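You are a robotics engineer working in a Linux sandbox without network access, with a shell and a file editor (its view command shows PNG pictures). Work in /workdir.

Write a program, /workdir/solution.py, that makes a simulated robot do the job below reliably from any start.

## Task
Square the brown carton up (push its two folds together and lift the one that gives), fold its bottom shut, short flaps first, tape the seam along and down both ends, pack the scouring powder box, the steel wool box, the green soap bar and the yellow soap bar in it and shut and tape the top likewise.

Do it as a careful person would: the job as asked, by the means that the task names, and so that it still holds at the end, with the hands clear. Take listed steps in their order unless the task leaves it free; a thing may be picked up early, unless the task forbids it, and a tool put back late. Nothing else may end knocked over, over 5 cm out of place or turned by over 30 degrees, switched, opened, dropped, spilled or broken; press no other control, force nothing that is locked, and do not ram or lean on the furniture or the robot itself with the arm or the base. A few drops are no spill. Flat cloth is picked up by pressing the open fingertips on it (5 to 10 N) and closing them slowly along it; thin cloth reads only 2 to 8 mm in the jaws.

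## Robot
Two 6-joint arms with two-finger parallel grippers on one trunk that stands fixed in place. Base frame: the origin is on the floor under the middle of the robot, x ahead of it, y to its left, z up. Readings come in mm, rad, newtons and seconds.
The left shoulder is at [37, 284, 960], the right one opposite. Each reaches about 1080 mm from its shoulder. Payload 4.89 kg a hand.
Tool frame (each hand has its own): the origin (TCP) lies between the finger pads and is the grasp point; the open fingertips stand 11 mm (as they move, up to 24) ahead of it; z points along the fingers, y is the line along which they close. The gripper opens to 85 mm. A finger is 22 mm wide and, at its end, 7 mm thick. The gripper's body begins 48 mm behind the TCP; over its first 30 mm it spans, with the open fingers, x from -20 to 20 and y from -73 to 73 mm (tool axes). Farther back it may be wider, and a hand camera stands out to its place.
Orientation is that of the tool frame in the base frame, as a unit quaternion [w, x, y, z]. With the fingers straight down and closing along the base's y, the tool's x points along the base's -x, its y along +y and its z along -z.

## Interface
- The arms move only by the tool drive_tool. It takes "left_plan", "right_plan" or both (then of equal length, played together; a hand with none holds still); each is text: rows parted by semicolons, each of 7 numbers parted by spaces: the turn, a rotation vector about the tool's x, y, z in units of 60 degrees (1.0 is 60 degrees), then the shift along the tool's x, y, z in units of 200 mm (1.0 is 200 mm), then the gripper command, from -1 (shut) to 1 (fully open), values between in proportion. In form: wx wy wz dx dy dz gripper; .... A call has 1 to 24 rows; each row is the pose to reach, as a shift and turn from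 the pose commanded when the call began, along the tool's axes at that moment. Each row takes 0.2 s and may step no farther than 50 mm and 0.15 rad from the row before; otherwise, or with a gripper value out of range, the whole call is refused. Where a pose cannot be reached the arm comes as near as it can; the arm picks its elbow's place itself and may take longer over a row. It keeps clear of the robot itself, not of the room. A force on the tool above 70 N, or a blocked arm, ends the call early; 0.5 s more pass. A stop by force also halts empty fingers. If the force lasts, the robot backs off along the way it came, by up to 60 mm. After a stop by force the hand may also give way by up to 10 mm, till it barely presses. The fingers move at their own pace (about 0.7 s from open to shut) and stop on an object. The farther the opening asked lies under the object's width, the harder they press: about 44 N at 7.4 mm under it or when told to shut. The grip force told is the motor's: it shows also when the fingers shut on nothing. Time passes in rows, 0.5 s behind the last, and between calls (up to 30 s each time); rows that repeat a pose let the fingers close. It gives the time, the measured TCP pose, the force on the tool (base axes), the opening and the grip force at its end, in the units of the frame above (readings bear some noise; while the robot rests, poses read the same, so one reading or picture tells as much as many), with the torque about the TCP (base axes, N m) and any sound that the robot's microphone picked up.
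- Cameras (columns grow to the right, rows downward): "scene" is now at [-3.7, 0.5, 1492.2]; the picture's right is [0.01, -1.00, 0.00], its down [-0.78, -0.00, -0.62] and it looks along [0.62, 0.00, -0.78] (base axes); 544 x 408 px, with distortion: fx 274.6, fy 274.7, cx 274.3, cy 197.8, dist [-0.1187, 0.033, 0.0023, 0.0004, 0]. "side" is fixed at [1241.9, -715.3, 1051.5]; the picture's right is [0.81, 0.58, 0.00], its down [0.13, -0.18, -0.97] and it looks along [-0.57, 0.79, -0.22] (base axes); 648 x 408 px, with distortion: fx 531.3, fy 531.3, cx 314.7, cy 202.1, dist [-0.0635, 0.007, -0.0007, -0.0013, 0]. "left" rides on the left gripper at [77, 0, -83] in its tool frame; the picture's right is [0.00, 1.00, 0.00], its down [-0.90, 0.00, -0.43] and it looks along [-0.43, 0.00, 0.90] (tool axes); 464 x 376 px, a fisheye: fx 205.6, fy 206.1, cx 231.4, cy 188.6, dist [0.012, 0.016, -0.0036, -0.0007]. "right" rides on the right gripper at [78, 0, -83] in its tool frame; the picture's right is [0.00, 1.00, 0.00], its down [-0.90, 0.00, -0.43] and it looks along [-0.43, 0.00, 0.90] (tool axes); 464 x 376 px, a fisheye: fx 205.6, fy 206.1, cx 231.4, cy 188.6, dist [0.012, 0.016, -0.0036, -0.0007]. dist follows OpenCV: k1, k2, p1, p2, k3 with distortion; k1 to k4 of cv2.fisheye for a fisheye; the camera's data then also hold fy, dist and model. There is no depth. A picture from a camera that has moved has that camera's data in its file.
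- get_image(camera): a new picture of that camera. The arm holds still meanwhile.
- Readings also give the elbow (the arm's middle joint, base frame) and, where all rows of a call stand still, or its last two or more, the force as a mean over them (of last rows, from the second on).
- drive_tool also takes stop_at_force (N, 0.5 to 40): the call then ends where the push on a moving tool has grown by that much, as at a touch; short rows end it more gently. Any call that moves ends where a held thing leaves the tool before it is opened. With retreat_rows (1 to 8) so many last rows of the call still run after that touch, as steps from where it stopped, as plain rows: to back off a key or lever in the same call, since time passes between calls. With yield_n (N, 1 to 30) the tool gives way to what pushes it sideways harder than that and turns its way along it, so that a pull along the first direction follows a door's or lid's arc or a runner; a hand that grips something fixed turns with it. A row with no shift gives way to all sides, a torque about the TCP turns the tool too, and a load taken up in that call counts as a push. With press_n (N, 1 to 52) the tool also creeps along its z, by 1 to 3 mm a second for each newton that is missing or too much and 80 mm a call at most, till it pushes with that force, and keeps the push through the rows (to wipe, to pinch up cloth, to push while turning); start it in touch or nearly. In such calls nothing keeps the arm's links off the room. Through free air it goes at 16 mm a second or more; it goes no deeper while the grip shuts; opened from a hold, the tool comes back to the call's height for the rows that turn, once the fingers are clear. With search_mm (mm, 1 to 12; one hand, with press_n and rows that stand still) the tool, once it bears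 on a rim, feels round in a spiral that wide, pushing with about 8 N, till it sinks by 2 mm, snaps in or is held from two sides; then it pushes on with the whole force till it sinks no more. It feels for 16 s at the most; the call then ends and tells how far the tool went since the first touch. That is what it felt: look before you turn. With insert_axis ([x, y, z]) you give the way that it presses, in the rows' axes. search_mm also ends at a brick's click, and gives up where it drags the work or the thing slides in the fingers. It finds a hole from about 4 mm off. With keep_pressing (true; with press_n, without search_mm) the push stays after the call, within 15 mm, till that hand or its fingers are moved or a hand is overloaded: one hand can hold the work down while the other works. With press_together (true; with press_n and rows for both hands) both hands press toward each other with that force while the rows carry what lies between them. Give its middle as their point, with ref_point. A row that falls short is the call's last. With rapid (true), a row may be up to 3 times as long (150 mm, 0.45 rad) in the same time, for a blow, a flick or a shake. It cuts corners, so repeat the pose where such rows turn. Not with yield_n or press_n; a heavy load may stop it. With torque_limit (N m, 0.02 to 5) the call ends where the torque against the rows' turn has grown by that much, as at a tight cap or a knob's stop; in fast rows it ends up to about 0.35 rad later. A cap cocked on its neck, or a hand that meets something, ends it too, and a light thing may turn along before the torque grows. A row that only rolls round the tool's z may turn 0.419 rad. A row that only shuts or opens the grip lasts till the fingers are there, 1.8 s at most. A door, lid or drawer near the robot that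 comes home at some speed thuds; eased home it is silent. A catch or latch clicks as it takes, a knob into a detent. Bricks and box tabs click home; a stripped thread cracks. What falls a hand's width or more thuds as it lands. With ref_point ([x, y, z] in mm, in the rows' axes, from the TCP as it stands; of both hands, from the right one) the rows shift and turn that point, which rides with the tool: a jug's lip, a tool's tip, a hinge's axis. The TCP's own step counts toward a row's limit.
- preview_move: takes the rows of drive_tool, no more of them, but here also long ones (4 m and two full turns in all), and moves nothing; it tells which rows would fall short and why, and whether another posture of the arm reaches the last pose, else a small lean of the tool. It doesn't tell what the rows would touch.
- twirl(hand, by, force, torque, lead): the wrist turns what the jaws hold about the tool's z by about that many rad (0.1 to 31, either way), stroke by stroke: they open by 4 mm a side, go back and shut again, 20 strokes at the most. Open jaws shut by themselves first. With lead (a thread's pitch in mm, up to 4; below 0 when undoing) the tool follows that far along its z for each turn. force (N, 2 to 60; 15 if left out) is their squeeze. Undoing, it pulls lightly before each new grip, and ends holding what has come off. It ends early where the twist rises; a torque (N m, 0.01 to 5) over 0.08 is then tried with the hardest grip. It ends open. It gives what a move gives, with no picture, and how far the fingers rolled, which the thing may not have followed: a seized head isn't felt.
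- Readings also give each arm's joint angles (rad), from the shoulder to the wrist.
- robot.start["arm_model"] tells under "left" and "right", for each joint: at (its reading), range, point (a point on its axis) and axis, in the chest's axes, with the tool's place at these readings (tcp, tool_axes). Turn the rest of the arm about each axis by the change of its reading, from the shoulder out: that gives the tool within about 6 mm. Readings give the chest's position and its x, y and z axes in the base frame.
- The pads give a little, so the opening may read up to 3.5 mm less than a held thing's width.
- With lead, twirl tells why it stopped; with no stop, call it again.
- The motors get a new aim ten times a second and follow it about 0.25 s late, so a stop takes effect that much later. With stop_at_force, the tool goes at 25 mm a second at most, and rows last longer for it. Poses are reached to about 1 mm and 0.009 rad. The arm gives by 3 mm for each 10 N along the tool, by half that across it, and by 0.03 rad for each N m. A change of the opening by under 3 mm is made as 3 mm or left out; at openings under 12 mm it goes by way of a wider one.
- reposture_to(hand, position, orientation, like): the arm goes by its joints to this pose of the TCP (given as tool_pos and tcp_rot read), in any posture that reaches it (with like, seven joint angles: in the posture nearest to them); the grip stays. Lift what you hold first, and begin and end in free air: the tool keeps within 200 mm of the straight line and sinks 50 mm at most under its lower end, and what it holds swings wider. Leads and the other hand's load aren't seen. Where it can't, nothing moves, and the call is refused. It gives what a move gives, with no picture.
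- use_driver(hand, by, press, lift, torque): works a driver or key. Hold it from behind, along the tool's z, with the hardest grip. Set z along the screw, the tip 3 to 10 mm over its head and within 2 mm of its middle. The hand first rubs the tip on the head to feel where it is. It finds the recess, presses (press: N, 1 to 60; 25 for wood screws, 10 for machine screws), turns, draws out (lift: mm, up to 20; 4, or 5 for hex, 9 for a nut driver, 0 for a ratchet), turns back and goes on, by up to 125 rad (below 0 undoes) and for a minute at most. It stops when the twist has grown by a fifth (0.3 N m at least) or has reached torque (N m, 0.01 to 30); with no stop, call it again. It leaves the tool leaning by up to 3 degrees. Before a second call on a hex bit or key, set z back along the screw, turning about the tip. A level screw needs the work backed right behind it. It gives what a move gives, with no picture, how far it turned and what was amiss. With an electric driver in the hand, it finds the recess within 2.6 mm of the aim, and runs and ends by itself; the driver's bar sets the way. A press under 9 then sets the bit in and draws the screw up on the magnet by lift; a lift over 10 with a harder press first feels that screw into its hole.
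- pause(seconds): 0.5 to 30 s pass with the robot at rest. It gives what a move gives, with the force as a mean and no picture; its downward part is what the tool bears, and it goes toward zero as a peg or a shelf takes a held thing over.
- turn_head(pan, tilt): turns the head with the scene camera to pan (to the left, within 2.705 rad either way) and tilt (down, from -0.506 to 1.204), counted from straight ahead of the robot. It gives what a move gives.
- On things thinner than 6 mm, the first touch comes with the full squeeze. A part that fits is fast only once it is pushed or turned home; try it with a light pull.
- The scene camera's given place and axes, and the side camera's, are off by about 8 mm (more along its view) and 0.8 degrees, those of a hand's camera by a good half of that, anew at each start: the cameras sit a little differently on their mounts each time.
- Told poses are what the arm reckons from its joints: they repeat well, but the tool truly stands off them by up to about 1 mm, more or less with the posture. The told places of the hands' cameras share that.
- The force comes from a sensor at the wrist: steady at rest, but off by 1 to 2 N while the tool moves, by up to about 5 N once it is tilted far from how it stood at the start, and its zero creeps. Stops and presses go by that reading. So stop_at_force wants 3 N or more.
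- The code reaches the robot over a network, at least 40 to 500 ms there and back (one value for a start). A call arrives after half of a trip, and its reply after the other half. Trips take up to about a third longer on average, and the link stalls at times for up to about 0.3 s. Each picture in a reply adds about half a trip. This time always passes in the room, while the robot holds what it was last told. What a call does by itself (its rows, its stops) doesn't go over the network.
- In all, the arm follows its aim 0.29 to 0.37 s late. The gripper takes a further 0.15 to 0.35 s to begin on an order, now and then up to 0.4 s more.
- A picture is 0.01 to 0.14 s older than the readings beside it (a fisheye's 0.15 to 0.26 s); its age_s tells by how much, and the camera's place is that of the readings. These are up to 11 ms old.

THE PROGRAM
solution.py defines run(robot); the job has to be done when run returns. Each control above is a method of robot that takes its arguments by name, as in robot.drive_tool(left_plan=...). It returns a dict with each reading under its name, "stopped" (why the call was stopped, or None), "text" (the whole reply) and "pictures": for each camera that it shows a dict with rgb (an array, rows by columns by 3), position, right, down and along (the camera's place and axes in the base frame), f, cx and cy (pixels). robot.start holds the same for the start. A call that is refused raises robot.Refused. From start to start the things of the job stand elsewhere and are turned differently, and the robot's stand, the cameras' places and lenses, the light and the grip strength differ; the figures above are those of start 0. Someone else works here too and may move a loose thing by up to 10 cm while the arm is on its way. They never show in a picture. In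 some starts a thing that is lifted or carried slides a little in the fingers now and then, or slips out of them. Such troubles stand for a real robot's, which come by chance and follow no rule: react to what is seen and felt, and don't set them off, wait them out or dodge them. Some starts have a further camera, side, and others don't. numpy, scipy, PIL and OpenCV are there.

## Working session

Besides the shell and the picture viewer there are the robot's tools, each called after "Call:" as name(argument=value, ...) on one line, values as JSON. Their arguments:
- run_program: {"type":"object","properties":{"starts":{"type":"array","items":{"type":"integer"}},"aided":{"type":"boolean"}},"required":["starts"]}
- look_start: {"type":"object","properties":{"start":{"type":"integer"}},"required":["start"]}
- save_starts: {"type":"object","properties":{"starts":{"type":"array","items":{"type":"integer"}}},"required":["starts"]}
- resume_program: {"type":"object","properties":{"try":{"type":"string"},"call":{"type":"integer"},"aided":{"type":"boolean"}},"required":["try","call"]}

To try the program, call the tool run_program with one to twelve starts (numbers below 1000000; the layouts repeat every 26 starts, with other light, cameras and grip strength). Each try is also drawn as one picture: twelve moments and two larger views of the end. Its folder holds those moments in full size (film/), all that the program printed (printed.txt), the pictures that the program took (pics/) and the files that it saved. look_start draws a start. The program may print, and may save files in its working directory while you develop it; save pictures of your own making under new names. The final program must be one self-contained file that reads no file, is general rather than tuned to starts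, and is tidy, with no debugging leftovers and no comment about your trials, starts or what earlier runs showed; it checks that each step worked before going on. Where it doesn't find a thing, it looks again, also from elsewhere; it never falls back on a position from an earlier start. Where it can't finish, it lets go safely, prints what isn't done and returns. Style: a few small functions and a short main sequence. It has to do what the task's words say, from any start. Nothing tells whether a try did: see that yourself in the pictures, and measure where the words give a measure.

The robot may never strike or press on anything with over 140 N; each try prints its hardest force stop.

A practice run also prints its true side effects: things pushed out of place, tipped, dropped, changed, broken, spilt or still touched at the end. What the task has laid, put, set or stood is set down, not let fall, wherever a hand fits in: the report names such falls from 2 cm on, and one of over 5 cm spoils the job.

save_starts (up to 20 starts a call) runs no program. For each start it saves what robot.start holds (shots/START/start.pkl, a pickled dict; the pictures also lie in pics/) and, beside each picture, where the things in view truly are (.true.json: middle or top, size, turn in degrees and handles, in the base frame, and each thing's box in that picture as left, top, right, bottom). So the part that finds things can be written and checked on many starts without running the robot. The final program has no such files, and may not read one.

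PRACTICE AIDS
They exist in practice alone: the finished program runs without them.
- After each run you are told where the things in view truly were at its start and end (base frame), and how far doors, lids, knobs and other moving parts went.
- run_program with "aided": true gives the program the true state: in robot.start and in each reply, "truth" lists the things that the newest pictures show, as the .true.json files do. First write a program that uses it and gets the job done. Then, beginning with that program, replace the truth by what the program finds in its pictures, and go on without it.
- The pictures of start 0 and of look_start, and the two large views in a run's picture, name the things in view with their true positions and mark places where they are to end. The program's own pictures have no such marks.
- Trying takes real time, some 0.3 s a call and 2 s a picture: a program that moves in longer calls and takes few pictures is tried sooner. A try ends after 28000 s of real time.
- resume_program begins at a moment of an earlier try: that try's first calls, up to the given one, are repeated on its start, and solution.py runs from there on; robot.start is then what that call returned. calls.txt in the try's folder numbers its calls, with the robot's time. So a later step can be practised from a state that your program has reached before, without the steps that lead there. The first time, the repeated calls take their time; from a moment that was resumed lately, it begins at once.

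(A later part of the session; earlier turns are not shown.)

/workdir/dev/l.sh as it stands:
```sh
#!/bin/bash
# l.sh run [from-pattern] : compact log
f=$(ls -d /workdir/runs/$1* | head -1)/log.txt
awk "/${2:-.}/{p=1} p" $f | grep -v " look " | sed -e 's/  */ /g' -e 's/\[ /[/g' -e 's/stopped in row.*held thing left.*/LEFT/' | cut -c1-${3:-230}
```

Call:
run_program(starts=[0,9], aided=true)

```text
start 0: the program ran to its end; ended at 320 s after 125 calls; force stops 0; side effects: none; picture: runs/044_start0/film.png
truly, at the start (base frame, mm): brown carton middle [721.0, -1.0, 740.0], turned -21.0 degrees; scouring powder box middle [392.0, 129.0, 761.0], turned -12.0 degrees; brown carton inside top [705.0, -42.0, 816.0], turned -21.0 degrees; steel wool box middle [490.0, 111.0, 760.0], turned -8.0 degrees; green soap bar middle [368.0, 8.0, 757.0], turned -9.0 degrees; yellow soap bar middle [467.0, -11.0, 757.0], turned -14.0 degrees; brown carton back bottom flap middle [829.0, -137.0, 749.0], turned to 0.0 degrees (shut 90.0, open 0.0); blue tray middle [429.0, 59.0, 744.0], turned -11.0 degrees; brown carton front bottom flap middle [689.0, -84.0, 740.0], turned to 0.0 degrees (shut 90.0, open 0.0); brown carton right bottom flap middle [863.0, -146.0, 742.0], turned to -0.0 degrees (shut 90.0, open 0.0); brown carton left bottom flap middle [658.0, -67.0, 746.0], turned to 0.0 degrees (shut 90.0, open 0.0); checked towel middle [518.0, 438.0, 763.0], its own corners [[431.0, 485.0, 739.0], [526.0, 427.0, 739.0], [617.0, 388.0, 739.0], [498.0, 525.0, 739.0]], 23% lying open; brown carton left top flap middle [719.0, 91.0, 746.0], turned to 0.0 degrees (shut 90.0, open 0.0); brown carton left wall middle [688.0, 12.0, 746.0], turned to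 2.0 degrees (shut 90.0, open 0.0); brown carton front top flap middle [753.0, 82.0, 740.0], turned to 0.0 degrees (shut 90.0, open 0.0); brown carton back wall middle [861.0, -55.0, 749.0], turned to 178.0 degrees (shut 90.0, open 0.0)
truly, at the end (base frame, mm): brown carton middle [674.0, -86.0, 864.0], turned -24.0 degrees; scouring powder box middle [392.0, 129.0, 761.0], turned -12.0 degrees; brown carton inside top [705.0, -16.0, 909.0], turned -24.0 degrees; steel wool box middle [490.0, 111.0, 760.0], turned -8.0 degrees; green soap bar middle [368.0, 8.0, 757.0], turned -9.0 degrees; yellow soap bar middle [467.0, -11.0, 757.0], turned -14.0 degrees; brown carton back bottom flap middle [740.0, 52.0, 953.0], turned to 0.4 degrees (shut 90.0, open 0.0); brown carton front bottom flap middle [674.0, -86.0, 953.0], turned to 0.0 degrees (shut 90.0, open 0.0); brown carton back wall middle [740.0, 53.0, 864.0], turned to 91.6 degrees (shut 90.0, open 0.0); brown carton right bottom flap middle [809.0, -62.0, 949.0], turned to 0.0 degrees (shut 90.0, open 0.0); brown carton left bottom flap middle [605.0, 29.0, 949.0], turned to 0.0 degrees (shut 90.0, open 0.0); red tape gun middle [1005.0, 0.0, 767.0], turned 59.0 degrees; brown carton right wall middle [809.0, -62.0, 864.0], turned to 88.4 degrees (shut 90.0, open 0.0); carton leaflet middle [864.0, 337.0, 870.0], turned -3.0 degrees; brown carton back top flap middle [740.0, 52.0, 775.0], turned to 1.1 degrees (shut 90.0, open 0.0); brown carton right top flap middle [809.0, -62.0, 779.0], turned to 0.0 degrees (shut 90.0, open 0.0)
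truly, parts that move: brown carton back bottom flap turns from 90 (shut) to 0 (open) degrees: 0 at the start, 0 to 0.4 on the way, 0.4 at the end; brown carton front bottom flap turns from 90 (shut) to 0 (open) degrees: 0 at the start, 0 to 0.2 on the way, 0 at the end; brown carton right bottom flap turns from 90 (shut) to 0 (open) degrees: -0 at the start, -0 to -0 on the way, 0 at the end; brown carton left bottom flap turns from 90 (shut) to 0 (open) degrees: 0 at the start, 0 to 0 on the way, 0 at the end; brown carton left top flap turns from 90 (shut) to 0 (open) degrees: 0 at the start, 0 to 0 on the way, 0 at the end; brown carton left wall turns from 90 (shut) to 0 (open) degrees: 2 at the start, 2 to 135 on the way, 88.4 at the end; brown carton front top flap turns from 90 (shut) to 0 (open) degrees: 0 at the start, 0 to 0.1 on the way, 0 at the end; brown carton back wall turns from 90 (shut) to 0 (open) degrees: 178 at the start, 45 to 178 on the way, 91.6 at the end
ALL DONE t=320

start 9: the program ran to its end; ended at 312 s after 106 calls; force stops 0; side effects: none; picture: runs/044_start9/film.png
truly, at the start (base frame, mm): brown carton middle [837.0, -180.0, 745.0], turned -119.0 degrees; scouring powder box middle [899.0, 143.0, 766.0], turned -88.0 degrees; brown carton inside top [798.0, -158.0, 822.0], turned -119.0 degrees; steel wool box middle [905.0, 43.0, 765.0], turned -84.0 degrees; green soap bar middle [776.0, 136.0, 762.0], turned -85.0 degrees; yellow soap bar middle [781.0, 36.0, 762.0], turned -90.0 degrees; brown carton back bottom flap middle [686.0, -267.0, 754.0], turned to 0.0 degrees (shut 90.0, open 0.0); brown carton right bottom flap middle [672.0, -300.0, 747.0], turned to -0.0 degrees (shut 90.0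, open 0.0); brown carton back wall middle [764.0, -311.0, 754.0], turned to 178.0 degrees (shut 90.0, open 0.0); brown carton front bottom flap middle [759.0, -136.0, 745.0], turned to 0.0 degrees (shut 90.0, open 0.0); brown carton back top flap middle [841.0, -354.0, 754.0], turned to 0.0 degrees (shut 90.0, open 0.0); brown carton left bottom flap middle [780.0, -108.0, 751.0], turned to 0.0 degrees (shut 90.0, open 0.0); brown carton left wall middle [854.0, -149.0, 751.0], turned to 2.0 degrees (shut 90.0, open 0.0)
truly, at the end (base frame, mm): brown carton middle [779.0, -78.0, 870.0], turned 165.0 degrees; scouring powder box middle [899.0, 143.0, 766.0], turned -88.0 degrees; brown carton inside top [758.0, -152.0, 914.0], turned 165.0 degrees; steel wool box middle [905.0, 43.0, 765.0], turned -84.0 degrees; green soap bar middle [776.0, 136.0, 762.0], turned -85.0 degrees; yellow soap bar middle [781.0, 36.0, 762.0], turned -90.0 degrees; brown carton right bottom flap middle [647.0, -121.0, 955.0], turned to -0.9 degrees (shut 90.0, open 0.0); red tape gun middle [881.0, -524.0, 772.0], turned 15.0 degrees; brown carton front bottom flap middle [779.0, -78.0, 958.0], turned to 0.0 degrees (shut 90.0, open 0.0); brown carton back bottom flap middle [733.0, -224.0, 958.0], turned to -0.0 degrees (shut 90.0, open 0.0); brown carton right wall middle [648.0, -121.0, 870.0], turned to 88.0 degrees (shut 90.0, open 0.0); brown carton left bottom flap middle [864.0, -181.0, 955.0], turned to 0.0 degrees (shut 90.0, open 0.0); brown carton back wall middle [733.0, -224.0, 870.0], turned to 92.0 degrees (shut 90.0, open 0.0); brown carton left wall middle [864.0, -181.0, 870.0], turned to 88.0 degrees (shut 90.0, open 0.0); carton leaflet middle [1179.0, -308.0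, 876.0], turned -81.0 degrees; brown carton right top flap middle [648.0, -121.0, 785.0], turned to 0.0 degrees (shut 90.0, open 0.0)
truly, parts that move: brown carton back bottom flap turns from 90 (shut) to 0 (open) degrees: 0 at the start, 0 to 0 on the way, -0 at the end; brown carton right bottom flap turns from 90 (shut) to 0 (open) degrees: -0 at the start, -1 to -0 on the way, -0.9 at the end; brown carton back wall turns from 90 (shut) to 0 (open) degrees: 178 at the start, 45 to 178 on the way, 92 at the end; brown carton front bottom flap turns from 90 (shut) to 0 (open) degrees: 0 at the start, 0 to 0 on the way, 0 at the end; brown carton back top flap turns from 90 (shut) to 0 (open) degrees: 0 at the start, 0 to 0.2 on the way, 0.2 at the end; brown carton left bottom flap turns from 90 (shut) to 0 (open) degrees: 0 at the start, 0 to 0 on the way, 0 at the end; brown carton left wall turns from 90 (shut) to 0 (open) degrees: 2 at the start, 2 to 135 on the way, 88 at the end; brown carton left top flap turns from 90 (shut) to 0 (open) degrees: 0 at the start, 0 to 0 on the way, 0 at the end
ALL DONE t=311
```

```bash
cd /workdir && dev/l.sh 044_start0 "STEP 3" 170; dev/l.sh 044_start9 "STEP 0" 170 | grep -v "^#"
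```

```text
STEP 3 open the carton call 40 t=79
#41 t=81 | r1 [672 -113 1041] F[0.2 -0.3 0. ] w85 
 find flat carton 0.77 (665 90 -66.1) 
#43 t=84 | l9 [658 108 784] F[-0.2 0.7 0. ] w41 
#44 t=86 | r12 [825 -269 783] F[-0.1 -0.1 -0.2] w40 
#45 t=88 | l1 [658 108 761] F[0.3 0.4 0.6] w41 | r1 [825 -269 761] F[0. -0.1 0.1] w40 
#46 t=89 | l1 [660 103 761] F[-0.3 1. -0.1] w41 
#47 t=91 | r1 [819 -256 761] F[0.3 -2.4 -0.7] w40 touch 
#48 t=94 | l- [657 112 761] F[-12.2 27.1 4.7] w41 | r15 [813 -245 776] F[13.1 -30.9 2.5] w40 
#49 t=98 | l17 [656 111 763] F[-0.1 2.5 -1.7] w41 | r17 [760 -124 906] F[-0.1 -3.2 2.7] w40 
#50 t=100 | r7 [819 -256 849] F[-0.1 -0.8 0.1] w40 
#51 t=102 | l2 [646 136 817] F[-0.3 0.6 -0.1] w41 | r2 [814 -246 908] F[-0.3 -0.5 -0.1] w40 
STEP 4 square the carton up call 51 t=102
#52 t=107 | l9 [678 -30 1115] F[0.3 1.1 0.4] w85 
#54 t=110 | r13 [583 -154 1071] F[-0.3 -0.3 0.3] w85 
 carton 0.67 [739.1 -64. 775.7] corner 28.3 30.3 e [1.1 6. -3.8] 
 carton 0.67 [738.4 -63.8 775.9] corner 28.5 30.3 e [0.4 6.2 -3.6] 
 carton 0.67 [738.9 -63.7 775.6] corner 28.3 30.3 e [0.9 6.3 -3.9] 
 carton 0.44 [727.2 -15.4 816.8] corner 84.7 30.3 e [-10.8 54.6 37.3] 
#56 t=115 | r7 [470 -420 1089] F[-0.6 -0.1 0.2] w85 
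#57 t=120 | l12 [569 -110 786] F[0.7 0.6 -0.2] w40 
#58 t=125 | r16 [828 -262 811] F[0. 0.3 -0.2] w40 
#59 t=128 | l5 [615 -90 771] F[0.3 0.8 0.2] w40 
#60 t=129 | l1 [615 -90 765] F[-0.3 1.6 0.7] w40 touch 
#61 t=130 | l1 [615 -90 765] F[1. 2.5 12.2] w40 
#62 t=134 | l- [615 -89 764] F[-0.3 6.8 11.8] w40 | r16 [723 -29 865] F[2.7 -12.7 13.3] w41 
#63 t=137 | l- [615 -90 764] F[-0.4 5.5 12.2] w40 | r7 [782 -157 888] F[-0.2 -0.4 -0.2] w40 
#64 t=141 | l- [615 -90 764] F[-1.7 6.8 13.2] w41 | r16 [724 -29 864] F[5. -13. 12.4] w41 
#65 t=143 | l- [615 -90 764] F[-2.1 6.7 13.5] w41 | r7 [781 -157 888] F[-0.9 -0.3 0. ] w40 
#66 t=144 | l2 [579 -107 804] F[0.7 1.9 -0.9] w40 | r2 [782 -157 948] F[-0.1 -0.2 -0.7] w40 
#67 t=150 | l13 [647 40 1115] F[0.3 0.6 0. ] w85 
#69 t=153 | r12 [565 -94 1070] F[-0.3 -0.5 -0.1] w85 
 carton 0.64 [707.9 2.6 812.2] corner 69.5 84.2 e [-3.6 18.8 -4.1] 
 carton 0.70 [714.1 -17.7 816.5] corner 82.8 84.2 e [2.6 -1.5 0.3] 
 carton 0.64 [708.4 -1.6 813.3] corner 72.1 84.2 e [-3.1 14.7 -2.9] 
 carton 0.70 [714. -17.7 816.5] corner 82.8 84.2 e [2.5 -1.4 0.3] 
#71 t=158 | r9 [470 -418 1090] F[0. 0.5 0. ] w85 
#72 t=164 | l11 [568 -118 786] F[-0.2 0.5 -0.1] w40 
#73 t=169 | r17 [782 -162 895] F[-0.4 -0.1 -0.1] w40 
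#74 t=170 | l5 [614 -97 772] F[-0.9 0.4 -0.4] w40 
#75 t=172 | l1 [614 -97 765] F[0.2 0.8 0.8] w40 touch 
#76 t=172 | l1 [614 -98 764] F[-1.1 3.4 11.4] w40 
#77 t=176 | l- [614 -98 764] F[-1.1 3.2 11.5] w41 | r16 [721 -34 861] F[1.5 -7.1 5.7] w40 
#78 t=179 | l- [614 -98 764] F[-1.2 2.9 11.6] w41 | r7 [783 -163 888] F[-0.6 -0.3 -0.1] w40 
#79 t=180 | l2 [577 -114 803] F[0.2 1.1 -1.2] w40 | r2 [782 -163 948] F[-0.1 -0.5 -0.6] w40 
#80 t=186 | l12 [646 33 1115] F[-0.6 0.2 -0.2] w85 
#82 t=189 | r12 [563 -101 1071] F[-0.1 -0.2 0.3] w85 
 carton 0.31 [698.2 -2.3 790.3] corner 41.3 86.7 e [-10.8 11.7 -26. ] 
 carton 0.68 [710.4 -16.5 816.8] corner 84.8 86.7 e [1.4 -2.5 0.6] 
 carton 0.63 [703.9 3.4 813.3] corner 71.9 86.7 e [-5.1 17.4 -3. ] 
 carton 0.67 [710.7 -16.1 816.8] corner 84.6 86.7 e [1.7 -2.1 0.6] 
#84 t=193 | r8 [470 -418 1089] F[-0.3 -0.1 0.1] w85 
#85 t=199 | l12 [567 -121 787] F[0.2 0.9 0.1] w40 
#86 t=203 | r17 [777 -158 895] F[-0.2 -0.6 -0.3] w40 
#87 t=205 | l5 [612 -99 772] F[-0.8 1.1 -0.1] w40 
#88 t=206 | l1 [612 -99 765] F[-0.3 0.9 1.4] w40 touch 
#89 t=207 | l1 [612 -100 764] F[-1.8 3.7 11.5] w40 
#90 t=211 | l- [612 -99 764] F[-1.5 3.4 11.4] w40 | r16 [719 -35 861] F[2.4 -7.1 5.6] w40 
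#91 t=213 | l- [612 -99 765] F[-1.8 4.3 12. ] w40 | r7 [780 -165 889] F[-0.4 -0.2 0. ] w40 
#92 t=214 | l2 [576 -116 804] F[0. 1.1 -0.8] w40 | r2 [780 -165 948] F[-0.1 -0.4 -0.9] w40 
#93 t=219 | l10 [644 33 1114] F[-0.2 0.4 0. ] w85 
#95 t=222 | r12 [560 -102 1071] F[-0.5 0.2 0.4] w85 
 carton 0.30 [695.2 -3.4 789.8] corner 40.8 88.4 e [-11.3 9.6 -26.7] 
 carton 0.71 [707.6 -14.1 817.2] corner 89.8 88.4 e [1.1 -1.1 0.7] 
 carton 0.62 [701.1 4.7 813.5] corner 72.6 88.4 e [-5.4 17.7 -3. ] 
 carton 0.70 [707.5 -14. 817.2] corner 90.0 88.4 e [1. -1. 0.7] 
STEP 5 turn its bottom up call 96 t=222
#97 t=245 | l13 [627 124 828] F[-0.4 1.4 0.1] w40 
#98 t=251 | r15 [770 -165 827] F[-0.7 0.9 0.3] w40 
#99 t=253 | l7 [638 101 827] F[-3.7 9. -0.5] w40 | r7 [759 -143 826] F[3. -6.2 -0.2] w40 
#100 t=258 | l19 [770 102 890] F[-1.3 7. -0.2] w40 | r19 [764 -170 884] F[-0.8 -6.8 -0.3] w40 
#101 t=259 | l4 [770 102 879] F[-1.3 7.4 -0.7] w40 | r4 [764 -170 872] F[-0.6 -6.6 -0.6] w40 
#102 t=261 | l4 [770 127 879] F[-1.4 -0.4 0.4] w40 | r4 [764 -195 873] F[-0.5 1.1 -0.2] w40 
#103 t=266 | l10 [692 11 1162] F[-0.1 1.2 0.1] w85 
#105 t=272 | r13 [605 -116 1118] F[-0.3 0.1 0. ] w85 
 carton 0.69 [757.7 -32.6 864.7] corner 90.2 90.0 e [0.7 -0.6 0.7] 
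 carton 0.70 [758.6 -32.6 864.7] corner 90.4 90.0 e [1.6 -0.6 0.7] 
#107 t=279 | l13 [715 128 877] F[0.6 0.9 -0.7] w40 
#108 t=284 | r9 [707 -189 881] F[-0.9 0.2 0.5] w40 
#109 t=286 | l7 [714 103 876] F[-0.3 8.4 -0.2] w40 | r7 [709 -163 881] F[-0.5 -6.8 -0.2] w40 
#110 t=291 | l19 [567 -2 886] F[-8.5 4.9 -1.4] w41 | r19 [808 -113 891] F[7.9 -3.1 -0.3] w40 
#111 t=292 | l4 [566 -2 877] F[-7.4 3.6 0.5] w41 | r4 [807 -113 881] F[6.8 -2.5 1.5] w40 
#112 t=294 | l4 [544 10 877] F[0.8 1.2 -0.3] w40 | r4 [830 -123 880] F[-0.4 1. -0.1] w40 
#113 t=298 | l10 [603 57 1144] F[0. 0.8 -0.2] w85 
#115 t=305 | r18 [561 -106 1118] F[-0.1 0.2 0.2] w85 
 carton 0.68 [708.9 -17.3 864.7] corner 86.5 88.4 e [1.9 -0.8 0.7] 
 carton 0.68 [708.5 -17.4 864.7] corner 86.8 88.4 e [1.5 -0.9 0.7] 
STEP 6 bring the tape gun in reach call 116 t=305
#117 t=310 | l9 [929 121 949] F[0. 1.8 -0.5] w85 
 find gun 0.70 (988 32 58.5) e(3 6 0.5)
#119 t=312 | l4 [984 73 829] F[0.5 1.2 0.5] w55 
#120 t=314 | l1 [984 73 814] F[0.7 1.1 0.6] w55 touch 
#121 t=315 | l1 [984 73 814] F[-1.4 1.8 7.7] w55 
#122 t=317 | l5 [996 46 814] F[-1.6 4.3 6.7] w55 
#123 t=317 | l1 [996 45 829] F[0.5 1.6 -0.7] w55 
#124 t=320 | l4 [927 122 949] F[0.7 1.9 0.1] w85 
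 find gun 0.69 (1001 4 58.5) e(1 5 -0.5)
ALL DONE t=320
 find tray 0.51 (839 74 91.9) 
 find flat carton 0.74 (893 -93 -119.7) e(6 7 -0.7)
 find gun 0.82 (882 -544 16.2) 
 find scouring powder box 0.50 (832 93 79.9) e(48 -68 -12.1)
 find steel wool box 0.73 (907 32 5.3) e(11 0 -0.7)
 find green soap bar 0.52 (773 108 98.0) e(28 -6 3.0)
 find yellow soap bar 0.49 (763 14 78.9) e(22 -18 -11.1)
 find tray 0.49 (834 71 91.8) 
 find flat carton 0.73 (889 -91 -119.5) e(7 3 -0.5)
 find gun 0.82 (877 -540 15.9) 
 find scouring powder box 0.49 (828 92 78.7) e(48 -73 -13.3)
 find steel wool box 0.45 (843 -0 91.8) e(36 -66 -4.2)
 find green soap bar 0.49 (769 106 98.1) e(29 -9 3.1)
 find yellow soap bar 0.77 (777 23 2.7) e(13 -4 2.7)
STEP 1 lay the flat carton ready call 12 t=25
 find tray 0.46 (844 94 93.7) e(-3 4 0.7)
 find scouring powder box 0.70 (898 143 0.7) e(-0 -1 -1.3)
 find steel wool box 0.74 (909 42 5.5) e(1 4 -0.5)
 find green soap bar 0.93 (778 135 5.5) e(1 2 0.5)
 find yellow soap bar 0.83 (784 34 1.0) e(2 3 1.0)
 find flat carton 0.74 (891 -90 -119.1) e(6 3 -0.1)
 find flat carton 0.77 (807 -70 -111.1) e(6 3 -0.1)
 find flat carton 0.77 (798 -70 -108.5) e(6 1 0.5)
STEP 2 draw the tape gun nearer call 30 t=65
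 find gun 0.81 (879 -525 15.1) e(-2 -0 0.1)
STEP 3 open the carton call 32 t=69
 find flat carton 0.77 (798 -71 -108.6) e(7 1 0.4)
STEP 4 square the carton up call 43 t=98
 carton 0.67 [744.9 -232.3 782.7] corner 29.6 31.2 e [5.4 1.2 -2.8] 
 carton 0.67 [744.3 -232.4 783.3] corner 30.0 31.2 e [4.8 1.1 -2.2] 
 carton 0.67 [744.8 -232. 782.9] corner 29.7 31.2 e [5.3 1.5 -2.6] 
 carton 0.66 [745.1 -231.4 782.6] corner 29.5 31.2 e [5.6 2.1 -2.9] 
 carton 0.65 [766.2 -160.2 818.8] corner 71.9 85.4 e [8.2 13. -2.7] 
 carton 0.74 [759.2 -177.7 822.5] corner 85.8 85.4 e [1.2 -4.4 1. ] 
 carton 0.64 [766.1 -161. 819.1] corner 72.4 85.4 e [8.1 12.2 -2.4] 
 carton 0.74 [759. -178.1 822.6] corner 86.0 85.4 e [1. -4.8 1.1] 
 carton 0.65 [765.5 -157.1 819.8] corner 74.4 87.9 e [7.5 12.7 -1.9] 
 carton 0.74 [759.2 -174.1 822.7] corner 88.5 87.9 e [1.2 -4.4 1. ] 
 carton 0.68 [759.4 -168.8 822.5] corner 85.1 87.9 e [1.4 1. 0.7] 
 carton 0.74 [759.1 -173.9 822.7] corner 88.6 87.9 e [1.1 -4.1 1. ] 
STEP 5 turn its bottom up call 74 t=184
 carton 0.72 [756.2 -192.9 870.3] corner 92.0 89.4 e [1.2 -3.9 0.3] 
 carton 0.73 [755.9 -192.7 870.3] corner 92.0 89.4 e [0.9 -3.7 0.3] 
 carton 0.73 [780.6 -191.1 870.3] corner 88.2 87.6 e [3.4 -4.3 0.3] 
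 carton 0.72 [781.1 -191.4 870.3] corner 88.0 87.6 e [3.9 -4.7 0.3] 
 carton 0.76 [758.3 -154.2 870.3] corner 86.3 88.0 e [2.3 -3.2 0.3] 
 carton 0.76 [758.3 -154. 870.3] corner 86.3 88.0 e [2.3 -3. 0.3] 
STEP 6 bring the tape gun in reach call 104 t=306
 find gun 0.74 (880 -524 15.2) e(-1 -0 0.2)
ALL DONE t=311
```

```bash
cd /workdir && cat dev/e13.py dev/e14.py dev/e15.py; cut -c1-170 runs/033*/printed.txt | head -70
```

```text
def run(robot):
    b = Bot(robot)
    b.grip['left'] = 80
    G = upside(b, ('side',))
    SHOW[:] = ['red tape gun']
    GR = shift(-42, -19, 0) @ turn(Y, -34) @ down(X)
    def gun(u, z, be): return gun_at(G, u, z, be) @ GR
    b.move(left=shift(0,0,-11) @ b.aim['left'], right=gun(140, 110, 95), hold=1)
    b.move(right=gun(124, 110, 95), step=4, hold=2)
    for z in (120, 130, 140, 150, 160, 170): b.move(right=gun(124, z, 95), step=10)
    state(b)
    b.move(right=[gun(126, 180, 95), gun(126, 192, 95), gun(118, 198, 95), gun(108, 198, 92), gun(104, 190, 90)], step=8, hold=1)
    for u in (90, 75, 60): b.move(right=gun(u, 190, 90), step=8)
    state(b, ('side', 'left'))
    side = G @ shift(0, 52, 179) @ turn(X, -45) @ down(Y) @ shift(-11, 0, -ahead(60))
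    b.move(left=[b.aim['left'] @ shift(0, 0, -40), shift(0,0,30) @ side], gl=60)
    b.move(left=shift(0,0,-8) @ side, step=15, hold=1)
    for u in (20, -20, -60, -104): b.move(right=gun(u, 190, np.interp(u, [-104, 60], [50, 90])), step=15)
    state(b)
    b.move(right=[gun(-112, 192, 50), gun(-125, 192, 40), gun(-132, 180, 30), gun(-128, 168, 25)], step=20)
    b.move(right=gun(-122, 168, 25), step=4, hold=1)
    for z in (155, 140, 125, 110): b.move(right=gun(-122, z, 25), step=8)
    state(b, ('side', 'left'))
    for be in (35, 42, 48, 54): b.move(right=gun(-125, 110, be))
    b.move(right=gun(-170, 130, 54), step=15, hold=1)
    b.move(right=shift(-30,-250,50) @ b.aim['right'], left=shift(0,0,80) @ b.aim['left'])
    b.transit(left=G @ cam_pose(np.array([-200, 0, 330.]), (-60, 0, 150), -X), lift=20)
    state(b, ('side', 'left'))
def run(robot):
    b = Bot(robot)
    G = upside(b, ('side',))
    b.move(right=shift(-30,-250,50) @ b.aim['right'], left=shift(0,0,80) @ b.aim['left'])
    b.transit(left=G @ cam_pose(np.array([-200, 0, 330.]), (-60, 0, 150), -X), lift=20)
    b.look('left')
    b.transit(left=G @ cam_pose(np.array([-40, 0, 340.]), (50, 0, 179), -X), lift=0)
    b.look('left'); b.look('side'); b.look('scene')
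    print({k: v for k, v in b.T.items() if 'carton' not in k})
def run(robot):
    b = Bot(robot)
    L = pose((430, 380, 1060), (0.5, -0.25, -0.8), x=-X)
    R = pose((430, -480, 1060), (0.5, 0.25, -0.8), x=-X)
    b.transit(left=L, right=R, lift=0)
    robot.turn_head(pan=0.0, tilt=0.85)
    for c in ('scene', 'left', 'right'): b.look(c)
    b.transit(right=pose((760, -330, 1000), (0.8, 0.3 if b.T.get('blue tray', {'centre': [400]})['centre'][0] < 500 else -0.3, -0.6), x=-X), lift=0)
    b.look('right')
    print([(n, t['centre'], t.get('yaw')) for n, t in b.T.items() if 'gun' in n or 'tray' in n or 'leaf' in n or 'sheet' in n])
   STATE carton [762.0, -221.0, 874.0] y-14.0 t90 babo=85.6 bato=1.6 bawa=92.3 frbo=84.5 frto=0.9 lebo=89.5 lewa=87.7 ribo=89.6 riwa=87.7
t=308.7 n=4 | l p[ 767. -143.  938.] err[0.3 0.1 6.1] 0.005 F[ 2.   0.1 19.6] w84.4 | r p[ 962. -192. 1038.] err[-0.3 -0.7  0.5] 0.005 F[-1.  0. -3.] w21.8  
t=311.0 n=6 | r p[ 948. -189. 1038.] err[ 0.7 -1.1  1. ] 0.028 F[ 2.9 -0.9 -3.5] w21.8  
t=312.2 n=1 | r p[ 948. -189. 1047.] err[ 0.6 -0.9  0.2] 0.027 F[ 2.7 -1.1 -4.1] w21.8  
t=313.5 n=1 | r p[ 948. -189. 1057.] err[ 0.7 -1.3 -0.1] 0.026 F[ 2.  -1.3 -4.4] w21.8  
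t=314.8 n=1 | r p[ 948. -188. 1068.] err[ 0.6 -0.8  0.4] 0.025 F[ 2.2 -1.2 -3.9] w21.8  
t=316.1 n=1 | r p[ 947. -189. 1077.] err[ 0.5 -1.6  0.2] 0.025 F[ 2.4 -1.5 -4. ] w21.8  
t=317.4 n=1 | r p[ 948. -189. 1087.] err[ 0.6 -0.9 -0.2] 0.025 F[ 2.4 -0.9 -4.5] w21.8  
t=318.6 n=1 | r p[ 947. -188. 1098.] err[ 0.5 -0.7  0.6] 0.025 F[ 2.5 -1.7 -3.7] w21.8  
   STATE babo=90.3 bato=1.0 bawa=92.3 frbo=90.3 frto=1.5 lebo=90.0 lewa=87.7 ribo=90.0 riwa=87.7 pe gun [961.0, -193.0, 1052.0] y168.0 t90
t=322.8 n=12 | r p[ 911. -179. 1124.] err[-0.9 -0.1  4. ] 0.006 F[ 0.8 -0.3  3.9] w21.8  {'heard': 'rip'}
t=324.4 n=2 | r p[ 898. -176. 1124.] err[-0.9 -0.2  3.9] 0.005 F[ 0.7 -0.5  4.7] w21.8  {'heard': 'rip'}
t=325.9 n=2 | r p[ 883. -172. 1124.] err[-1.2 -0.2  4. ] 0.007 F[ 0.2 -0.2  3.6] w21.8  
t=327.5 n=2 | r p[ 868. -169. 1124.] err[-1.  -0.5  4. ] 0.007 F[ 0.6 -0.3  3.8] w21.8  {'heard': 'rip'}
   STATE babo=90.3 bato=0.9 bawa=92.3 frbo=90.3 frto=1.5 lebo=90.0 lewa=87.8 ribo=90.0 riwa=87.8 pe gun [885.0, -173.0, 1080.0] y-22.0 t90
t=330.7 n=13 | l p[ 759. -132.  964.] err[-35.3 -41.5 -12.5] 1.376 F[ 0.9  0.  -1.5] w59.9 stopped in row 3 (left hand): the held thing left the tool; the commanded pose 
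t=334.1 n=11 | l p[794. -91. 976.] err[-0.4 -0.3 -0.2] 0.004 F[ 2.3  1.3 -0.8] w59.9  
t=336.0 n=4 | l p[794. -91. 946.] err[-0.1 -0.3  7.6] 0.009 F[ 1.1  0.3 13.3] w60.7  
t=338.1 n=5 | r p[ 799. -151. 1127.] err[-0.8 -0.2  4.1] 0.018 F[ 0.9 -0.6  7.5] w21.8  {'heard': 'rip'}
t=340.2 n=5 | r p[ 730. -135. 1124.] err[-1.1 -0.8  3.4] 0.024 F[ 0.1 -0.6  6.2] w21.8  {'heard': 'rip'}
t=342.2 n=5 | r p[ 661. -117. 1115.] err[-1.  -0.5  2.4] 0.026 F[-0.2 -0.3  3. ] w21.8  {'heard': 'rip, rip'}
t=344.5 n=6 | r p[ 588.  -99. 1099.] err[-1.2 -0.4  1. ] 0.026 F[-0.2  0.1  2.4] w21.8  {'heard': 'rip'}
   STATE babo=90.3 bato=1.6 bawa=92.3 frbo=90.2 lebo=90.0 leto=1.2 lewa=87.7 ribo=90.0 riwa=87.7 pe gun [629.0, -110.0, 1077.0] y-15.0 t90
t=348.3 n=9 | r p[ 508.  -78. 1019.] err[-0.1 -0.2 -2. ] 0.005 F[-1.6  0.7 -4.3] w21.8  
t=349.9 n=3 | r p[ 512.  -80. 1019.] err[-1.7  0.3 -1.7] 0.010 F[-5.3  1.6 -3.9] w21.8  {'heard': 'rip'}
t=351.4 n=2 | r p[ 512.  -80. 1007.] err[-1.4  0.2 -1.1] 0.010 F[-5.6  1.6 -3.3] w21.8  {'heard': 'rip'}
t=353.0 n=2 | r p[513. -80. 992.] err[-1.1  0.1 -1.2] 0.011 F[-5.6  1.9 -3.7] w21.8  {'heard': 'rip'}
t=354.5 n=2 | r p[513. -80. 976.] err[-1.2 -0.1 -1.6] 0.010 F[-6.   1.6 -3.9] w21.8  
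t=355.9 n=2 | r p[513. -79. 961.] err[-0.7  0.6 -1.8] 0.010 F[-5.9  1.5 -3.9] w21.8  
   STATE babo=90.3 bato=1.6 bawa=92.2 frbo=90.2 lebo=90.0 leto=1.2 lewa=87.8 ribo=90.0 riwa=87.8 pe gun [560.0, -92.0, 957.0] y-15.0 t90
t=358.7 n=2 | r p[531. -84. 987.] err[ 0.2 -0.2 -1.5] 0.004 F[-1.3  0.7 -4.3] w21.8  
t=360.0 n=1 | r p[ 547.  -89. 1002.] err[-0.2 -0.8 -1.6] 0.005 F[-1.2  1.2 -4.4] w21.8  
t=361.2 n=1 | r p[ 562.  -92. 1014.] err[-0.7 -0.5 -0.9] 0.004 F[-4.   1.5 -3.5] w21.8  
t=362.5 n=1 | r p[ 576.  -95. 1024.] err[-3.   0.9  0.4] 0.014 F[-10.7   2.6  -0.4] w22.6  
t=364.5 n=5 | r p[ 536.  -86. 1042.] err[-0.1 -0.8 -2. ] 0.006 F[-0.5  0.3 -4.1] w22.6  
t=366.2 n=6 | l p[794. -92. 978.] err[ -0.3  -0.5 -40.2] 0.003 F[ 2.6  1.3 -1.3] w59.9 | r p[ 521. -212. 1067.] err[ 15.1 123.1 -26.8] 0.006 F[-1.   0.3 -4.2] w21.8 stopp
t=367.9 n=3 | l p[ 794.  -91. 1018.] err[-0.2  0.  -0. ] 0.003 F[ 3.   1.6 -1.3] w59.9 | r p[ 506. -335. 1094.] err[ 0.  -0.2 -0.3] 0.004 F[-1.   0.4 -4. ] w21.8  
t=373.0 n=20 | l p[ 677. -120. 1013.] err[-0.2  0.2  0.6] 0.006 F[ 1.  -0.1 -0.9] w59.9  
   STATE babo=90.3 bawa=92.2 frbo=90.2 frto=0.5 lebo=90.0 leto=1.2 lewa=87.8 ribo=90.0 riwa=87.8 pe gun [544.0, -346.0, 1067.0] y-16.0 t89
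```

```bash
cd /workdir && grep -l snap runs/*/printed.txt; for r in $(grep -l snap runs/*/printed.txt); do echo $r; grep -B4 -A1 snap $r | sed -e 's/stopped in row.*{/{/' | cut -c1-200; done; cat dev/e12.py
```

```text
runs/031_start10/printed.txt
runs/033_start10/printed.txt
runs/031_start10/printed.txt
t=354.3 n=12 | l p[794. -92. 976.] err[-0.5 -0.1 -0.3] 0.004 F[ 2.8  1.9 -1.4] w59.9  
t=356.2 n=4 | l p[794. -92. 946.] err[-0.1 -0.5  6.6] 0.009 F[ 1.4  0.2 12.2] w60.7  
t=358.5 n=6 | r p[ 807. -167. 1127.] err[-1.2 -0.2  6. ] 0.023 F[ 0.4  0.3 10.3] w21.8  {'heard': 'rip'}
t=361.2 n=8 | r p[ 719. -145. 1123.] err[-1.3 -0.1  4.4] 0.026 F[-0.5 -0.1  9.1] w21.8  {'heard': 'rip'}
t=364.0 n=9 | r p[ 617. -120. 1112.] err[-1.5 -0.7  2.6] 0.032 F[ 0.2 -0.3  6. ] w21.8  {'heard': 'snap'}
   STATE carton [761.0, -222.0, 874.0] y-14.0 t90 babo=90.3 bato=0.9 bawa=92.2 frbo=90.3 lebo=90.0 leto=1.2 lewa=87.8 ribo=90.0 riwa=87.8 pe gun [654.0, -129.0, 1084.0] y-15.0 t90
--
t=376.0 n=4 | r p[502. -90. 967.] err[-1.6  0.6 -2.2] 0.014 F[-5.4  2.1 -4.3] w21.8  
   STATE carton [762.0, -222.0, 874.0] y-14.0 t90 babo=90.3 bato=0.9 bawa=92.2 frbo=90.3 lebo=90.0 leto=1.2 lewa=87.8 ribo=90.0 riwa=87.8 pe gun [548.0, -102.0, 967.0] y-15.0 t90
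t=378.9 n=3 | r p[519. -94. 994.] err[-0.5  0.2 -1.5] 0.007 F[-2.2  0.3 -4.1] w21.8  
t=381.1 n=3 | r p[ 541. -100. 1018.] err[-0.3  0.1 -1.4] 0.007 F[-1.6  0.4 -4.8] w21.8  
t=384.3 n=3 | r p[ 567. -107. 1036.] err[-0.  -0.2 -1.7] 0.004 F[-2.7  1.  -3.4] w21.8  {'heard': 'snap'}
t=386.7 n=3 | r p[ 595. -112. 1052.] err[-1.1  1.1  0. ] 0.007 F[-7.4  2.2  0.1] w22.6  
runs/033_start10/printed.txt
t=360.0 n=1 | r p[ 547.  -89. 1002.] err[-0.2 -0.8 -1.6] 0.005 F[-1.2  1.2 -4.4] w21.8  
t=361.2 n=1 | r p[ 562.  -92. 1014.] err[-0.7 -0.5 -0.9] 0.004 F[-4.   1.5 -3.5] w21.8  
t=362.5 n=1 | r p[ 576.  -95. 1024.] err[-3.   0.9  0.4] 0.014 F[-10.7   2.6  -0.4] w22.6  
t=364.5 n=5 | r p[ 536.  -86. 1042.] err[-0.1 -0.8 -2. ] 0.006 F[-0.5  0.3 -4.1] w22.6  
t=366.2 n=6 | l p[794. -92. 978.] err[ -0.3  -0.5 -40.2] 0.003 F[ 2.6  1.3 -1.3] w59.9 | r p[ 521. -212. 1067.] err[ 15.1 123.1 -26.8] 0.006 F[-1.   0.3 -4.2] w21.8 {'heard': 'snap'}
t=367.9 n=3 | l p[ 794.  -91. 1018.] err[-0.2  0.  -0. ] 0.003 F[ 3.   1.6 -1.3] w59.9 | r p[ 506. -335. 1094.] err[ 0.  -0.2 -0.3] 0.004 F[-1.   0.4 -4. ] w21.8  
def run(robot):
    b = Bot(robot)
    b.grip['left'] = 80
    G = upside(b, ('side',))
    SHOW[:] = ['red tape gun']
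    def rep():
        b.T = {}; b.look('side')
        if 'red tape gun' in b.T: print('    gun centre err', at(inv(G), b.T['red tape gun']['centre']) - (inv(G) @ b.aim['right'] @ inv(GRASP))[:3, 3], b.reply.get('right_moment'))
    b.move(left=shift(0,0,-11) @ b.aim['left'], right=gun_at(G, 140, 130, 92) @ GRASP, hold=1)
    b.move(right=gun_at(G, 119, 130, 92) @ GRASP, step=4, hold=2); rep()
    for z in (145, 160, 175):
        b.move(right=gun_at(G, 119, z, 92) @ GRASP, step=8, hold=1); rep()
    for u, z in ((124, 185), (126, 200), (126, 220), (110, 220), (90, 220), (70, 215)):
        b.move(right=gun_at(G, u, z, 92) @ GRASP, step=8, hold=1); rep()
        b.look('left')
    state(b, ('side', 'right', 'scene'))
```

```bash
cd /workdir && sed -n '/^def run/,$p' runs/031*/solution.py; sed -e 's/stopped in row.*{/{/' runs/031*/printed.txt | cut -c1-150 | tail -22; ls runs/031*/pics runs/033*/pics runs/034*/pics | grep png | tr '\n' ' '
```

```text
def run(robot):
    b = Bot(robot)
    b.grip['left'] = 80
    b.aim['left'] = shift(0,0,-6) @ b.aim['left']
    G = upside(b, ('side',))
    SHOW[:] = ['red tape gun', 'brown carton']
    H = G @ shift(0, -12, 0)
    def gun(u, z, be): return gun_at(H, u, z, be) @ GRASP
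    b.move(right=[gun(104, 205, 88), gun(104, 188, 88)], step=8, hold=1)
    for u in (90, 75): b.move(right=gun(u, 188, 88), step=8, hold=1)
    state(b, ('side', 'left'))
    side = G @ shift(0, 52, 179) @ turn(X, -45) @ down(Y) @ shift(-11, 0, -ahead(60))
    b.move(left=b.aim['left'] @ shift(0, 0, -40))
    state(b, ('side', 'left'))
    b.move(left=[shift(0,0,30) @ side], gl=60)
    b.move(left=shift(0,0,-7) @ side, step=15, hold=1)
    for u in (30, -30, -100): b.move(right=gun(u, 188, np.interp(u, [-100, 75], [60, 88])), step=15, hold=1)
    state(b, ('side', 'left'))
    b.move(right=[gun(-112, 190, 55), gun(-125, 192, 40), gun(-132, 180, 25), gun(-130, 168, 20)], step=10, hold=1)
    b.move(right=gun(-121, 168, 20), step=4, hold=1)
    for z in (150, 130): b.move(right=gun(-121, z, 20), step=8, hold=1)
    state(b, ('side', 'left'))
    for be in (30, 40, 50, 60, 70): b.move(right=gun(-123, 130, be), hold=1); b.look('side')
    b.move(right=gun(-170, 130, 70), step=15, hold=1)
    state(b, ('side', 'right', 'scene'))
   STATE carton [761.0, -222.0, 874.0] y-14.0 t90 babo=90.3 bato=0.9 bawa=92.2 frbo=90.3 frto=1.5 lebo=90.0 lewa=87.8 ribo=90.0 riwa=87.8 pe gun [893.
t=348.4 n=1 | l p[ 754. -139.  963.] err[-0.2  1.  -6.7] 0.011 F[ 0.6 -0.4 -1.8] w78.8 stopped in row 1 (left hand): the held thing left the tool; the
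t=349.6 n=1 | l p[ 754. -140.  969.] err[0.1 0.1 0.1] 0.002 F[ 0.7  0.1 -1.7] w78.8  
   STATE carton [761.0, -222.0, 874.0] y-14.0 t90 babo=90.3 bawa=92.2 frbo=90.3 frto=1.5 lebo=90.0 leto=1.2 lewa=87.8 ribo=90.0 riwa=87.8 pe gun [893.
t=354.3 n=12 | l p[794. -92. 976.] err[-0.5 -0.1 -0.3] 0.004 F[ 2.8  1.9 -1.4] w59.9  
t=356.2 n=4 | l p[794. -92. 946.] err[-0.1 -0.5  6.6] 0.009 F[ 1.4  0.2 12.2] w60.7  
t=358.5 n=6 | r p[ 807. -167. 1127.] err[-1.2 -0.2  6. ] 0.023 F[ 0.4  0.3 10.3] w21.8  {'heard': 'rip'}
t=361.2 n=8 | r p[ 719. -145. 1123.] err[-1.3 -0.1  4.4] 0.026 F[-0.5 -0.1  9.1] w21.8  {'heard': 'rip'}
t=364.0 n=9 | r p[ 617. -120. 1112.] err[-1.5 -0.7  2.6] 0.032 F[ 0.2 -0.3  6. ] w21.8  {'heard': 'snap'}
   STATE carton [761.0, -222.0, 874.0] y-14.0 t90 babo=90.3 bato=0.9 bawa=92.2 frbo=90.3 lebo=90.0 leto=1.2 lewa=87.8 ribo=90.0 riwa=87.8 pe gun [654.
t=370.4 n=20 | r p[ 494.  -88. 1006.] err[-0.7 -0.  -1.8] 0.003 F[-1.7  0.3 -4.3] w21.8  
t=372.2 n=4 | r p[ 502.  -90. 1006.] err[-1.9  0.4 -1.9] 0.013 F[-6.8  2.5 -3.6] w21.8  {'heard': 'rip'}
t=374.1 n=4 | r p[502. -90. 987.] err[-1.9  0.3 -2. ] 0.014 F[-6.3  1.7 -3.5] w21.8  
t=376.0 n=4 | r p[502. -90. 967.] err[-1.6  0.6 -2.2] 0.014 F[-5.4  2.1 -4.3] w21.8  
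   STATE carton [762.0, -222.0, 874.0] y-14.0 t90 babo=90.3 bato=0.9 bawa=92.2 frbo=90.3 lebo=90.0 leto=1.2 lewa=87.8 ribo=90.0 riwa=87.8 pe gun [548.
t=378.9 n=3 | r p[519. -94. 994.] err[-0.5  0.2 -1.5] 0.007 F[-2.2  0.3 -4.1] w21.8  
t=381.1 n=3 | r p[ 541. -100. 1018.] err[-0.3  0.1 -1.4] 0.007 F[-1.6  0.4 -4.8] w21.8  
t=384.3 n=3 | r p[ 567. -107. 1036.] err[-0.  -0.2 -1.7] 0.004 F[-2.7  1.  -3.4] w21.8  {'heard': 'snap'}
t=386.7 n=3 | r p[ 595. -112. 1052.] err[-1.1  1.1  0. ] 0.007 F[-7.4  2.2  0.1] w22.6  
t=388.9 n=3 | r p[ 624. -120. 1064.] err[-2.7  1.4  3.4] 0.024 F[-11.8   3.4   8.1] w22.9  
t=391.7 n=5 | r p[ 581. -110. 1058.] err[ 0.2 -0.2 -2.3] 0.011 F[-1.2 -0.1 -3.9] w22.6  
   STATE carton [767.0, -222.0, 874.0] y-14.0 t90 babo=90.3 bato=1.4 bawa=91.0 frbo=90.3 lebo=90.0 leto=1.2 lewa=89.0 ribo=90.0 riwa=89.0 pe gun [610.
275_scene.png 276_side.png 280_side.png 281_left.png 284_side.png 285_left.png 292_side.png 293_left.png 298_side.png 299_left.png 302_side.png 304_side.png 306_side.png 308_side.png 310_side.png 312_side.png 313_right.png 314_scene.png 242_left.png 243_side.png 252_side.png 258_side.png 259_left.png 268_side.png 275_side.png 276_left.png 286_side.png 287_left.png 000_left.png 000_right.png 000_scene.png 000_side.png 003_scene.png 004_left.png 005_right.png 007_right.png 000_left.png 000_right.png 000_scene.png 000_side.png 004_scene.png 005_left.png 006_right.png 008_right.png 000_left.png 000_right.png 000_scene.png 000_side.png 003_scene.png 004_left.png 005_right.png 007_right.png 
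```

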